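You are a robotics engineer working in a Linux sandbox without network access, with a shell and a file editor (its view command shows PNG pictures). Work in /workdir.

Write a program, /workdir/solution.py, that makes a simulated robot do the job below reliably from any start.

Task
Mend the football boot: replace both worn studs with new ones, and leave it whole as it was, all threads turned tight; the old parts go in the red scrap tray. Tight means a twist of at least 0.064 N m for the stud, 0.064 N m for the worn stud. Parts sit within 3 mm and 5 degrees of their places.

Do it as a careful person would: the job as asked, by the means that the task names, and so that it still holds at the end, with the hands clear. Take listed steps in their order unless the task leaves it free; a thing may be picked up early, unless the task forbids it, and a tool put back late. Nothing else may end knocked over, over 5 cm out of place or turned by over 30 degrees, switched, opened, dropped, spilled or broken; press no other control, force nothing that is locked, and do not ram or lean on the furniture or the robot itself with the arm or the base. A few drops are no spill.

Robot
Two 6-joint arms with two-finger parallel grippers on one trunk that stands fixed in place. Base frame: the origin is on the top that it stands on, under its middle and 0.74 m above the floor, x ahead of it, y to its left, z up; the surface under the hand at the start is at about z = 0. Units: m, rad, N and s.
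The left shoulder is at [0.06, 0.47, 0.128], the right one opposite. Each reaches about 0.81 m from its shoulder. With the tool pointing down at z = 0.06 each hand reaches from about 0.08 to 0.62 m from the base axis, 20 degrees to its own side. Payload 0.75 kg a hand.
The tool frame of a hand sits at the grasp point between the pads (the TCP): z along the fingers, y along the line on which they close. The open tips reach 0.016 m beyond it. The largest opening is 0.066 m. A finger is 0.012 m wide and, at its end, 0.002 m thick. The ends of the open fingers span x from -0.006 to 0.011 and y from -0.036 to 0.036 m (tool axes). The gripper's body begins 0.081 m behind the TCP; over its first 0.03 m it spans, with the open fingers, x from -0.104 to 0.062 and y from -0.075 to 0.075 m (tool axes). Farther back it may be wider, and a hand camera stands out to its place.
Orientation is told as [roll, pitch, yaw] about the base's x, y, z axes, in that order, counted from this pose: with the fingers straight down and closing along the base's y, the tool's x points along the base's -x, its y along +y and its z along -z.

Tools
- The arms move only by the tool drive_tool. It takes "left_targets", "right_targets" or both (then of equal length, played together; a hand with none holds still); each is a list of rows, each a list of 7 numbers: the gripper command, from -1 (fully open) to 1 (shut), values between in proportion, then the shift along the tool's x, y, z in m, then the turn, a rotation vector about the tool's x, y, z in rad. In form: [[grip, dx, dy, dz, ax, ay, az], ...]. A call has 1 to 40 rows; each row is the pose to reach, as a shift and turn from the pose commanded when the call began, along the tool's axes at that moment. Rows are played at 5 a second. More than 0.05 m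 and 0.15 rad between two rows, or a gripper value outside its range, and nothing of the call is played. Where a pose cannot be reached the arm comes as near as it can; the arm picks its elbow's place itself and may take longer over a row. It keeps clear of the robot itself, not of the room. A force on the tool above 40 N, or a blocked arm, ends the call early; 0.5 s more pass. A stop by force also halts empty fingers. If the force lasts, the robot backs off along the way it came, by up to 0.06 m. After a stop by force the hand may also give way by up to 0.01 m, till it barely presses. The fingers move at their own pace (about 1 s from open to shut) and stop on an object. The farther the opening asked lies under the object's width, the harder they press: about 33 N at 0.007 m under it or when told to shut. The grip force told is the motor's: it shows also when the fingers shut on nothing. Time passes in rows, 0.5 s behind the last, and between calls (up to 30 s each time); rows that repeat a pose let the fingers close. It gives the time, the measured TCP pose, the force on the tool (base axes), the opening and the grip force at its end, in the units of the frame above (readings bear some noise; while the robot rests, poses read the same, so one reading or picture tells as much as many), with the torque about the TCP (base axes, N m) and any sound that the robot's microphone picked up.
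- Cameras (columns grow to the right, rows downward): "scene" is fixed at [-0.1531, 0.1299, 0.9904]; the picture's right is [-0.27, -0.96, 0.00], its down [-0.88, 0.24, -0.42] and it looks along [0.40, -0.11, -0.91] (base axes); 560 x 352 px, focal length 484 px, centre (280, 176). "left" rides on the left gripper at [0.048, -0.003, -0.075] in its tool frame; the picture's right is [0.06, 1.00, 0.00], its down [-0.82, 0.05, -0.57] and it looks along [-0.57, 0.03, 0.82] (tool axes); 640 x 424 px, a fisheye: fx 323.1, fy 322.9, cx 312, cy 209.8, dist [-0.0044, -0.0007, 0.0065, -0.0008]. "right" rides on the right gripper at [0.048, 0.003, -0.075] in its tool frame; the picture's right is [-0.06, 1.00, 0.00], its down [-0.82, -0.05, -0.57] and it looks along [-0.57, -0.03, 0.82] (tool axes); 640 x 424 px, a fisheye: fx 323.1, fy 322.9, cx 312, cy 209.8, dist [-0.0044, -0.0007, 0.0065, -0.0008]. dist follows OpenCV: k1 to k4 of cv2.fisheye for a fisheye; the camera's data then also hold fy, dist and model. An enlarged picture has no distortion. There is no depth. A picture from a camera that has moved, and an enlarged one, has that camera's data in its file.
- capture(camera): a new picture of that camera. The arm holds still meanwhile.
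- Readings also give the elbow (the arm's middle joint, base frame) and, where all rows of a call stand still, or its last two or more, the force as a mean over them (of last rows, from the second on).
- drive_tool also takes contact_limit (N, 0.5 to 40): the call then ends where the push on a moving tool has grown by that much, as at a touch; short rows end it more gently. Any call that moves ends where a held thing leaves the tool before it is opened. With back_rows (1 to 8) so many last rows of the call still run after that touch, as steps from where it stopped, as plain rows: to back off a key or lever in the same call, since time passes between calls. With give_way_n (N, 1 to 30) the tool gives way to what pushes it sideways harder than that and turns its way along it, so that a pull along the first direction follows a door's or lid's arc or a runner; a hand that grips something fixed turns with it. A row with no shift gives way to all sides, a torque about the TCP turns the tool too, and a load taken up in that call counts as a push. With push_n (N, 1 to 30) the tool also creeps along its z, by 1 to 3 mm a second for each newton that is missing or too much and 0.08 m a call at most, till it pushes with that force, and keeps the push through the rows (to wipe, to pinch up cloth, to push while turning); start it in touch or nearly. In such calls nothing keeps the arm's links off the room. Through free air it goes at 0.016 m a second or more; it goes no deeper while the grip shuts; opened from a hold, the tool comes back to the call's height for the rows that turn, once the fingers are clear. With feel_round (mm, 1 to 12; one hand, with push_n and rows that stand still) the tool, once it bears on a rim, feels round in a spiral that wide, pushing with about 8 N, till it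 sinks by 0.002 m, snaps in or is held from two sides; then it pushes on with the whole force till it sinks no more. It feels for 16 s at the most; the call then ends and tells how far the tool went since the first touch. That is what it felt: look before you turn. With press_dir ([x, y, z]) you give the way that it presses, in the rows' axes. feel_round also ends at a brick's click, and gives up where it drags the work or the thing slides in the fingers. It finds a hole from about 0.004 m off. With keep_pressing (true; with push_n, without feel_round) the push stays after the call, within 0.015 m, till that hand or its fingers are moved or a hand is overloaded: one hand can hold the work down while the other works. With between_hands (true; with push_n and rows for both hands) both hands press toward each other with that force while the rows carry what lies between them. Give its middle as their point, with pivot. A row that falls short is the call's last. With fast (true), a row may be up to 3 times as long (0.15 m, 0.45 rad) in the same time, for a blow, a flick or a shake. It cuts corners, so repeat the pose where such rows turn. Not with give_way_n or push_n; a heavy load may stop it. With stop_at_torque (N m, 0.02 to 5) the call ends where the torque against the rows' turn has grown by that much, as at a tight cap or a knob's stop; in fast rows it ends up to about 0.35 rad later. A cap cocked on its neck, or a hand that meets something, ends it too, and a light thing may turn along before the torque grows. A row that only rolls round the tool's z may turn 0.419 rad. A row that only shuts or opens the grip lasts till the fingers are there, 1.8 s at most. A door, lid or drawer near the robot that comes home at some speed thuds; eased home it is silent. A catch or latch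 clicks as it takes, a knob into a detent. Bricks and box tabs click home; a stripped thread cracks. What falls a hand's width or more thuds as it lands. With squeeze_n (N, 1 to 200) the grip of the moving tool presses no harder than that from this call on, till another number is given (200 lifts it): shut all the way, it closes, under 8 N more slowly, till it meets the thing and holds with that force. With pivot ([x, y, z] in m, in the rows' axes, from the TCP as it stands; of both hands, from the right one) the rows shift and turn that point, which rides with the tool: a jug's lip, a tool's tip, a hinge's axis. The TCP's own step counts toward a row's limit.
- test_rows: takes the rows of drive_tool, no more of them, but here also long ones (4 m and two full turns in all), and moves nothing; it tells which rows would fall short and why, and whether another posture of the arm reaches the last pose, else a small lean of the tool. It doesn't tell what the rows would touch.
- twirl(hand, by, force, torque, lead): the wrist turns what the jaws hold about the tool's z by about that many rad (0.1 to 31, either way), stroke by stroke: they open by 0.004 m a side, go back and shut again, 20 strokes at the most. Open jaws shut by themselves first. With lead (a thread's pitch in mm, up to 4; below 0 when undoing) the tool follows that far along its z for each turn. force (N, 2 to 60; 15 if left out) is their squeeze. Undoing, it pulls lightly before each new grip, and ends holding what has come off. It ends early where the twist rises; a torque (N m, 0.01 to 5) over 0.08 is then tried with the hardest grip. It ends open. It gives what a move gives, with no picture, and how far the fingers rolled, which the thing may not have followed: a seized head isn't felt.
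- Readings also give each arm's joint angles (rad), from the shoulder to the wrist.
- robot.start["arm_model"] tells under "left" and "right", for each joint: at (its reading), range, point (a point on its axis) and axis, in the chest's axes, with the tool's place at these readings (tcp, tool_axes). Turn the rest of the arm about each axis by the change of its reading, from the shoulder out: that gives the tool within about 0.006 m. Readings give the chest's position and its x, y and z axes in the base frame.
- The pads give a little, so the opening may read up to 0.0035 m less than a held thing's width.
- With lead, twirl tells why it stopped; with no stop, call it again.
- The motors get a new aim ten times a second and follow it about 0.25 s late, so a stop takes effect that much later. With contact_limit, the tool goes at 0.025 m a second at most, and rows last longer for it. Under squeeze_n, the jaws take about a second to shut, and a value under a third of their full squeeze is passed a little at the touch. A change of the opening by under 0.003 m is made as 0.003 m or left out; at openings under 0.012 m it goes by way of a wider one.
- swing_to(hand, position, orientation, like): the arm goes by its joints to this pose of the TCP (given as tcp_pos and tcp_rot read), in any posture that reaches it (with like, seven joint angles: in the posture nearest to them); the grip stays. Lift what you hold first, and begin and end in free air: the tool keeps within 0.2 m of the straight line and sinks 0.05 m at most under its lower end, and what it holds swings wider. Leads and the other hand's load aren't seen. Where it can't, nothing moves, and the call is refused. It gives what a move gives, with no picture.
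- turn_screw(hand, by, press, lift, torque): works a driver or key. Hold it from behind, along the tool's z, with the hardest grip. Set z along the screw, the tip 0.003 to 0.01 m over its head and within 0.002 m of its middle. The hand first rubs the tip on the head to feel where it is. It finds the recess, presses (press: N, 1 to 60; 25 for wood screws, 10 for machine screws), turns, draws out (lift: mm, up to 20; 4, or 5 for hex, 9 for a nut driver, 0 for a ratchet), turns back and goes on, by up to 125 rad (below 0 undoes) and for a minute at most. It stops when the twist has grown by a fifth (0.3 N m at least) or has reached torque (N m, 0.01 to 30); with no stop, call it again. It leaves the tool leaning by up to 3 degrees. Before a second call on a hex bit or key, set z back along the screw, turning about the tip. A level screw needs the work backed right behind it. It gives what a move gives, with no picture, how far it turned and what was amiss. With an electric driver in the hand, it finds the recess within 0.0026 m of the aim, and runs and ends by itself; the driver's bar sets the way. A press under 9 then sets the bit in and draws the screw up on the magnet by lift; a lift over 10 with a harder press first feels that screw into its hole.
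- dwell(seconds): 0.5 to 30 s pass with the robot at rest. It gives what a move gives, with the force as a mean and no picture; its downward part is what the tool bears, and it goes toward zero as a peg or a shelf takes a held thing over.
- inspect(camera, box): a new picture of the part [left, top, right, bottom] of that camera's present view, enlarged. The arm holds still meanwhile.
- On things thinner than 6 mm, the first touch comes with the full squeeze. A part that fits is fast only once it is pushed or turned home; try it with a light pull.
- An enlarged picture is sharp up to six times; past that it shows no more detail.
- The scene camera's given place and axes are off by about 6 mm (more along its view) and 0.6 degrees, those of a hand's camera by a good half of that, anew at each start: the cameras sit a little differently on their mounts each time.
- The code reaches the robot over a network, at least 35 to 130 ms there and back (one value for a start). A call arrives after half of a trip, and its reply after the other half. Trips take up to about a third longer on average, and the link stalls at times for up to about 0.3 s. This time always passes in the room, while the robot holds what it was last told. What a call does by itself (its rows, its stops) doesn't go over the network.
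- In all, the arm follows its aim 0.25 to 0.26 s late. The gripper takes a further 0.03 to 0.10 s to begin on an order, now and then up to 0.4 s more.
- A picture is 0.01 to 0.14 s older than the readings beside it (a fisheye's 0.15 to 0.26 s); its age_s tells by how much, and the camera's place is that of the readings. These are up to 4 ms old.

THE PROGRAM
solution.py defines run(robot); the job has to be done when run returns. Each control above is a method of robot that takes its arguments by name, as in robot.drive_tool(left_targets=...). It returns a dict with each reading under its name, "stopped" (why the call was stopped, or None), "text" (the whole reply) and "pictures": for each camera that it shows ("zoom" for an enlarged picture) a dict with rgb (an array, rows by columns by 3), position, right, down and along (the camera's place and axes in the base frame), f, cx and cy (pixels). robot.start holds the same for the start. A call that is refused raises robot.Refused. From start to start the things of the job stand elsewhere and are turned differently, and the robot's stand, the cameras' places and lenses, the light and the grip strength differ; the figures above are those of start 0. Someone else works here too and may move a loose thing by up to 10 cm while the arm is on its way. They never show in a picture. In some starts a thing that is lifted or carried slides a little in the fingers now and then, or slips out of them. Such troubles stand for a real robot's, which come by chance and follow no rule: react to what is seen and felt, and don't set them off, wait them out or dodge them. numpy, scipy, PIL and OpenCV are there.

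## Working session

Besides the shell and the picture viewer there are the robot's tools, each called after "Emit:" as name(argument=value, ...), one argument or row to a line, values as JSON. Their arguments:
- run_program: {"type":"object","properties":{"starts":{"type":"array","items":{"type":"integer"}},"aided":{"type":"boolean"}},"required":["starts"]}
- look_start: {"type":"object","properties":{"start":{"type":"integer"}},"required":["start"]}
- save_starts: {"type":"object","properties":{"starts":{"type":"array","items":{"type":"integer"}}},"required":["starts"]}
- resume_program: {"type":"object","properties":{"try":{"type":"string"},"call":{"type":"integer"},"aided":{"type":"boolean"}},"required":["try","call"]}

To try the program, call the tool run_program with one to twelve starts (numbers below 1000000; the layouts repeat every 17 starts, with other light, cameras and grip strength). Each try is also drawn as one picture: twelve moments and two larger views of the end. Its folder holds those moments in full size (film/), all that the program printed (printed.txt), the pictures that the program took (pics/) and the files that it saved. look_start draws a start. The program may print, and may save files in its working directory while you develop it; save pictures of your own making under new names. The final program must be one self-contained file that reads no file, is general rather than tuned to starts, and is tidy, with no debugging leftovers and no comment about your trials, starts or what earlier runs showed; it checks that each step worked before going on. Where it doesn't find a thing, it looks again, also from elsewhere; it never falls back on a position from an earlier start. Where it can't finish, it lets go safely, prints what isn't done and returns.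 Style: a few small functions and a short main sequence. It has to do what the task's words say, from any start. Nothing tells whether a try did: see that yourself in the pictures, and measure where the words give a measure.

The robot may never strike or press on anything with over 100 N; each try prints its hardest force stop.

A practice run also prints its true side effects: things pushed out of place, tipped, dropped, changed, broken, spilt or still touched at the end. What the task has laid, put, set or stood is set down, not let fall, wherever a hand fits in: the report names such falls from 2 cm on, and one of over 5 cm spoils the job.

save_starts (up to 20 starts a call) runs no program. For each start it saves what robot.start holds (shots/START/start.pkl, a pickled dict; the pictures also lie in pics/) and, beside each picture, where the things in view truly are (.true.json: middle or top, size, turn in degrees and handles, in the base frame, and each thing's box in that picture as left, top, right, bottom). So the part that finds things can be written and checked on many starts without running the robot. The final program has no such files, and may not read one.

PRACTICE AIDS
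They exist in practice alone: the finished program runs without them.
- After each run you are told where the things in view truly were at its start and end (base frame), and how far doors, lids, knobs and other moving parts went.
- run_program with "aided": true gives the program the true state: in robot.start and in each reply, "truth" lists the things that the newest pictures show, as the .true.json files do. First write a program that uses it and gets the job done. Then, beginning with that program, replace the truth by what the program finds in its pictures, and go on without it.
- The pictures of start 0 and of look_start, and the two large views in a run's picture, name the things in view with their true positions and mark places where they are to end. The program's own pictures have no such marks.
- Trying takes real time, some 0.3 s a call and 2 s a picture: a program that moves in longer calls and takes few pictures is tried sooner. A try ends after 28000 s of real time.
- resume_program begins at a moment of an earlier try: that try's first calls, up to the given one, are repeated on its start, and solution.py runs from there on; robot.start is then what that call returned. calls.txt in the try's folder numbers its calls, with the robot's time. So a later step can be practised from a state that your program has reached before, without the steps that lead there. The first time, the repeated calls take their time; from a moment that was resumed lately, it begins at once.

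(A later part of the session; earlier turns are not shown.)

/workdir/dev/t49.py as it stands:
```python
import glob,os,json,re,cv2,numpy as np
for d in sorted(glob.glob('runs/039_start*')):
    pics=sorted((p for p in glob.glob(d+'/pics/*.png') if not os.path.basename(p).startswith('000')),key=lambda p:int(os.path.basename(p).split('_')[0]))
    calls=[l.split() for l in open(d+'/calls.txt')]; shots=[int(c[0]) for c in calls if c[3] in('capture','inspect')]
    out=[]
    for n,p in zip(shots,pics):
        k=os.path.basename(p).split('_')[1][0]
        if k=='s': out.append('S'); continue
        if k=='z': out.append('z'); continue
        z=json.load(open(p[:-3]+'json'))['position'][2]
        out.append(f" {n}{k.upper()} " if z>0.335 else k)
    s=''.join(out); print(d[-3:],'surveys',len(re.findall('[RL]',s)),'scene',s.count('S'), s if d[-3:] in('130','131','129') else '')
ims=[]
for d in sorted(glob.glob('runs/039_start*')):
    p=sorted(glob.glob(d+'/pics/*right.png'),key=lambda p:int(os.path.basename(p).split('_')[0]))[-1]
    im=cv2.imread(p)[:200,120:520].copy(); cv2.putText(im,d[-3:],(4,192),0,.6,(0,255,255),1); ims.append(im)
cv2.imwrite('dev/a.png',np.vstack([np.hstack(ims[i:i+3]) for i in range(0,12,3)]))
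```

View /workdir/dev/a.png

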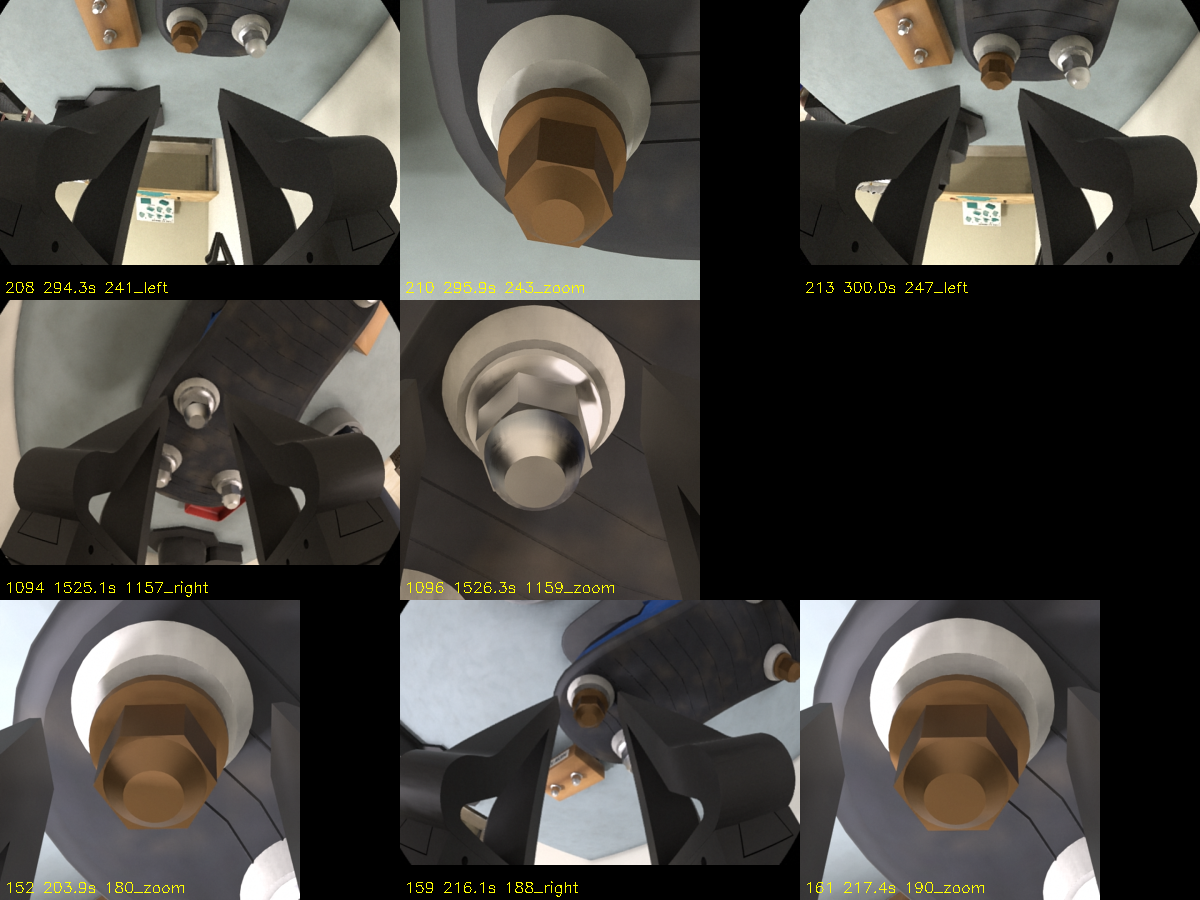

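Emit:
run_program(
  starts=[136,137,138,139,140],
)

```text
start 136: the program ran to its end; ended at 1436 s after 1034 calls; force stops 0; side effects: none; picture: runs/040_start136/film.png
truly, at the start (base frame, m): football boot middle [0.199, -0.017, 0.074], turned -52.0 degrees; stud middle [0.292, -0.234, 0.037], turned -74.0 degrees; stud middle [0.277, -0.083, 0.154], turned -52.0 degrees; stud middle [0.167, -0.022, 0.154], turned -52.0 degrees; stud middle [0.305, -0.282, 0.037], turned -74.0 degrees; stud middle [0.138, 0.019, 0.154], turned -52.0 degrees; stud middle [0.181, 0.052, 0.154], turned -52.0 degrees; worn stud middle [0.244, -0.109, 0.152], turned -52.0 degrees; worn stud middle [0.212, 0.013, 0.152], turned -52.0 degrees; red scrap tray top [0.323, 0.265, 0.004], turned -69.0 degrees; stud block middle [0.298, -0.258, 0.015], turned -74.0 degrees; red scrap tray middle [0.323, 0.265, 0.013], turned -69.0 degrees
truly, at the end (base frame, m): football boot middle [0.2, -0.015, 0.074], turned -51.0 degrees; stud middle [0.213, 0.014, 0.154], turned -26.0 degrees; stud middle [0.28, -0.081, 0.154], turned -51.0 degrees; stud middle [0.169, -0.021, 0.154], turned -51.0 degrees; stud middle [0.247, -0.107, 0.154], turned -68.0 degrees; stud middle [0.139, 0.019, 0.154], turned -51.0 degrees; stud middle [0.181, 0.053, 0.154], turned -51.0 degrees; worn stud middle [0.333, 0.253, 0.013], turned -156.0 degrees; worn stud middle [0.318, 0.281, 0.014], turned -160.0 degrees; red scrap tray top [0.323, 0.265, 0.004], turned -69.0 degrees; stud block middle [0.299, -0.26, 0.015], turned -74.0 degrees; red scrap tray middle [0.323, 0.265, 0.013], turned -69.0 degrees

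start 137: the program ran to its end; ended at 1418 s after 1039 calls; force stops 0; side effects: none; picture: runs/040_start137/film.png
truly, at the start (base frame, m): football boot middle [0.239, 0.048, 0.074], turned -77.0 degrees; stud middle [0.172, -0.201, 0.037], turned -124.0 degrees; stud middle [0.282, -0.046, 0.154], turned -77.0 degrees; stud middle [0.209, 0.056, 0.154], turned -77.0 degrees; stud middle [0.145, -0.243, 0.037], turned -124.0 degrees; stud middle [0.2, 0.106, 0.154], turned -77.0 degrees; stud middle [0.252, 0.118, 0.154], turned -77.0 degrees; worn stud middle [0.241, -0.055, 0.152], turned -77.0 degrees; worn stud middle [0.263, 0.069, 0.152], turned -77.0 degrees; red scrap tray top [0.151, 0.268, 0.004], turned -89.0 degrees; stud block middle [0.159, -0.222, 0.015], turned -124.0 degrees; red scrap tray middle [0.151, 0.268, 0.013], turned -89.0 degrees
truly, at the end (base frame, m): football boot middle [0.24, 0.049, 0.074], turned -77.0 degrees; stud middle [0.264, 0.07, 0.154], turned -63.0 degrees; stud middle [0.283, -0.045, 0.154], turned -77.0 degrees; stud middle [0.209, 0.057, 0.154], turned -77.0 degrees; stud middle [0.242, -0.054, 0.154], turned -64.0 degrees; stud middle [0.2, 0.106, 0.154], turned -77.0 degrees; stud middle [0.253, 0.119, 0.154], turned -77.0 degrees; worn stud middle [0.127, 0.259, 0.012], turned -83.0 degrees; worn stud middle [0.146, 0.289, 0.013], turned -146.0 degrees; red scrap tray top [0.151, 0.268, 0.004], turned -89.0 degrees; red scrap tray middle [0.151, 0.268, 0.013], turned -89.0 degrees; stud block middle [0.158, -0.223, 0.015], turned -124.0 degrees

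start 138: the program ran to its end; ended at 1345 s after 1011 calls; force stops 0; side effects: none; picture: runs/040_start138/film.png
truly, at the start (base frame, m): football boot middle [0.206, -0.001, 0.074], turned -61.0 degrees; stud middle [0.244, -0.238, 0.037], turned -91.0 degrees; stud middle [0.273, -0.079, 0.154], turned -61.0 degrees; stud middle [0.174, -0.002, 0.154], turned -61.0 degrees; stud middle [0.244, -0.288, 0.037], turned -91.0 degrees; stud middle [0.151, 0.043, 0.154], turned -61.0 degrees; stud middle [0.198, 0.069, 0.154], turned -61.0 degrees; worn stud middle [0.237, -0.1, 0.152], turned -61.0 degrees; worn stud middle [0.223, 0.026, 0.152], turned -61.0 degrees; red scrap tray top [0.253, 0.235, 0.004], turned -100.0 degrees; stud block middle [0.244, -0.263, 0.015], turned -91.0 degrees; red scrap tray middle [0.253, 0.235, 0.013], turned -100.0 degrees
truly, at the end (base frame, m): football boot middle [0.205, -0.003, 0.074], turned -61.0 degrees; stud middle [0.223, 0.024, 0.154], turned -46.0 degrees; stud middle [0.272, -0.081, 0.154], turned -61.0 degrees; stud middle [0.173, -0.003, 0.154], turned -61.0 degrees; stud middle [0.235, -0.101, 0.154], turned -18.0 degrees; stud middle [0.151, 0.042, 0.154], turned -61.0 degrees; stud middle [0.199, 0.068, 0.154], turned -61.0 degrees; worn stud middle [0.246, 0.228, 0.013], turned -180.0 degrees; worn stud middle [0.262, 0.255, 0.014], turned -158.0 degrees; red scrap tray top [0.253, 0.235, 0.004], turned -100.0 degrees; stud block middle [0.242, -0.266, 0.015], turned -91.0 degrees; red scrap tray middle [0.253, 0.235, 0.013], turned -100.0 degrees

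start 139: the program ran to its end; ended at 1458 s after 1042 calls; force stops 0; side effects: none; picture: runs/040_start139/film.png
truly, at the start (base frame, m): football boot middle [0.295, 0.046, 0.074], turned -122.0 degrees; stud middle [0.259, -0.189, 0.037], turned -96.0 degrees; stud middle [0.26, -0.051, 0.154], turned -122.0 degrees; stud middle [0.279, 0.074, 0.154], turned -122.0 degrees; stud middle [0.254, -0.238, 0.037], turned -96.0 degrees; stud middle [0.306, 0.115, 0.154], turned -122.0 degrees; stud middle [0.352, 0.087, 0.154], turned -122.0 degrees; worn stud middle [0.224, -0.029, 0.152], turned -122.0 degrees; worn stud middle [0.326, 0.045, 0.152], turned -122.0 degrees; red scrap tray top [0.262, 0.335, 0.004], turned -85.0 degrees; stud block middle [0.257, -0.214, 0.015], turned -96.0 degrees; red scrap tray middle [0.262, 0.335, 0.013], turned -85.0 degrees
truly, at the end (base frame, m): football boot middle [0.295, 0.047, 0.074], turned -122.0 degrees; stud middle [0.326, 0.045, 0.154], turned -137.0 degrees; stud middle [0.259, -0.05, 0.154], turned -122.0 degrees; stud middle [0.279, 0.074, 0.154], turned -122.0 degrees; stud middle [0.224, -0.028, 0.154], turned -48.0 degrees; stud middle [0.306, 0.116, 0.154], turned -122.0 degrees; stud middle [0.352, 0.088, 0.154], turned -122.0 degrees; worn stud middle [0.26, 0.32, 0.013], turned 160.0 degrees; worn stud middle [0.261, 0.357, 0.013], turned 162.0 degrees; red scrap tray top [0.262, 0.335, 0.004], turned -85.0 degrees; red scrap tray middle [0.262, 0.335, 0.013], turned -85.0 degrees; stud block middle [0.257, -0.213, 0.015], turned -95.0 degrees

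start 140: the program ran to its end; ended at 1431 s after 1000 calls; force stops 0; side effects: none; picture: runs/040_start140/film.png
truly, at the start (base frame, m): football boot middle [0.189, -0.016, 0.074], turned -127.0 degrees; stud middle [0.097, -0.222, 0.037], turned -98.0 degrees; stud middle [0.146, -0.109, 0.154], turned -127.0 degrees; stud middle [0.176, 0.013, 0.154], turned -127.0 degrees; stud middle [0.09, -0.272, 0.037], turned -98.0 degrees; stud middle [0.207, 0.052, 0.154], turned -127.0 degrees; stud middle [0.251, 0.02, 0.154], turned -127.0 degrees; worn stud middle [0.112, -0.084, 0.152], turned -127.0 degrees; worn stud middle [0.221, -0.02, 0.152], turned -127.0 degrees; red scrap tray top [0.107, 0.267, 0.004], turned -71.0 degrees; stud block middle [0.093, -0.247, 0.015], turned -98.0 degrees; red scrap tray middle [0.107, 0.267, 0.013], turned -71.0 degrees
truly, at the end (base frame, m): football boot middle [0.19, -0.019, 0.074], turned -128.0 degrees; stud middle [0.111, -0.086, 0.154], turned 6.0 degrees; stud middle [0.145, -0.111, 0.154], turned -128.0 degrees; stud middle [0.177, 0.01, 0.154], turned -128.0 degrees; stud middle [0.221, -0.024, 0.154], turned -54.0 degrees; stud middle [0.209, 0.049, 0.154], turned -128.0 degrees; stud middle [0.251, 0.016, 0.154], turned -128.0 degrees; worn stud middle [0.114, 0.26, 0.013], turned -132.0 degrees; worn stud middle [0.103, 0.288, 0.013], turned 122.0 degrees; red scrap tray top [0.107, 0.267, 0.004], turned -71.0 degrees; red scrap tray middle [0.107, 0.267, 0.013], turned -71.0 degrees; stud block middle [0.092, -0.25, 0.015], turned -98.0 degrees
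```

```bash
cd /workdir; cmp solution.py dev/solution_039.py && echo same; cat runs/040_start*/printed.txt | wc -c; grep -n -i "truth\|pickle\|debug\|DBG\|print(\|[^._]open(\|trial \|start [0-9]" solution.py; sed -i "s/039_start/040_start/; /^ims=/,\$d" dev/t49.py; python3 dev/t49.py
```

```text
same
0
348:            trial = moved(frame, change[:3] * 1e-3, change[3:] * 1e-2, origin(view.pose))
712:    def open(self, width=GAPE):
1131:        print(f"Not done: {aim} ({reason})")
136 surveys 14 scene 5 
137 surveys 14 scene 5 
138 surveys 14 scene 5 
139 surveys 14 scene 5 
140 surveys 14 scene 5 
```

View /workdir/runs/040_start137/film.png

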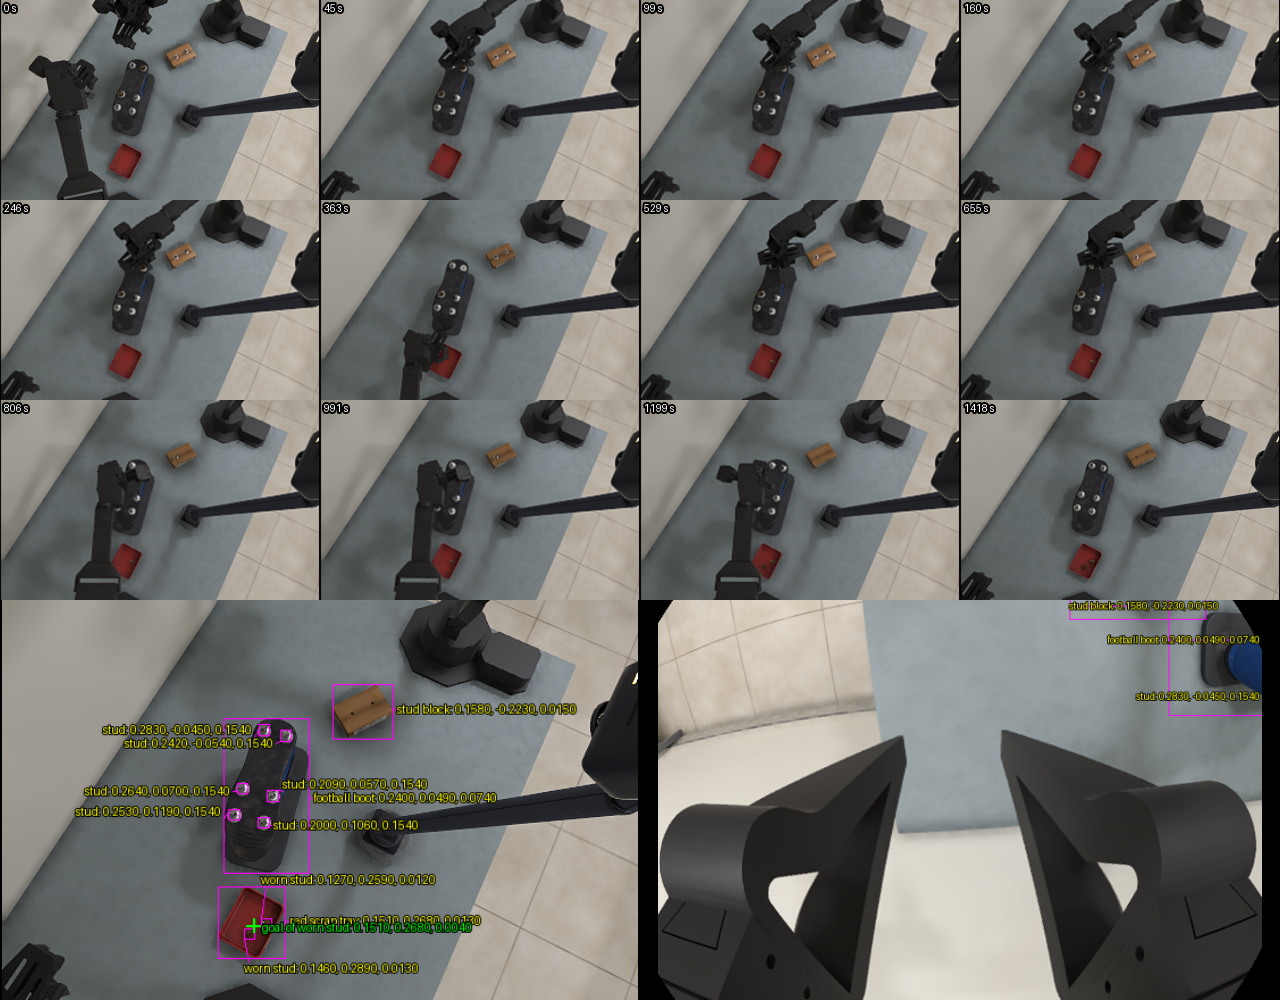

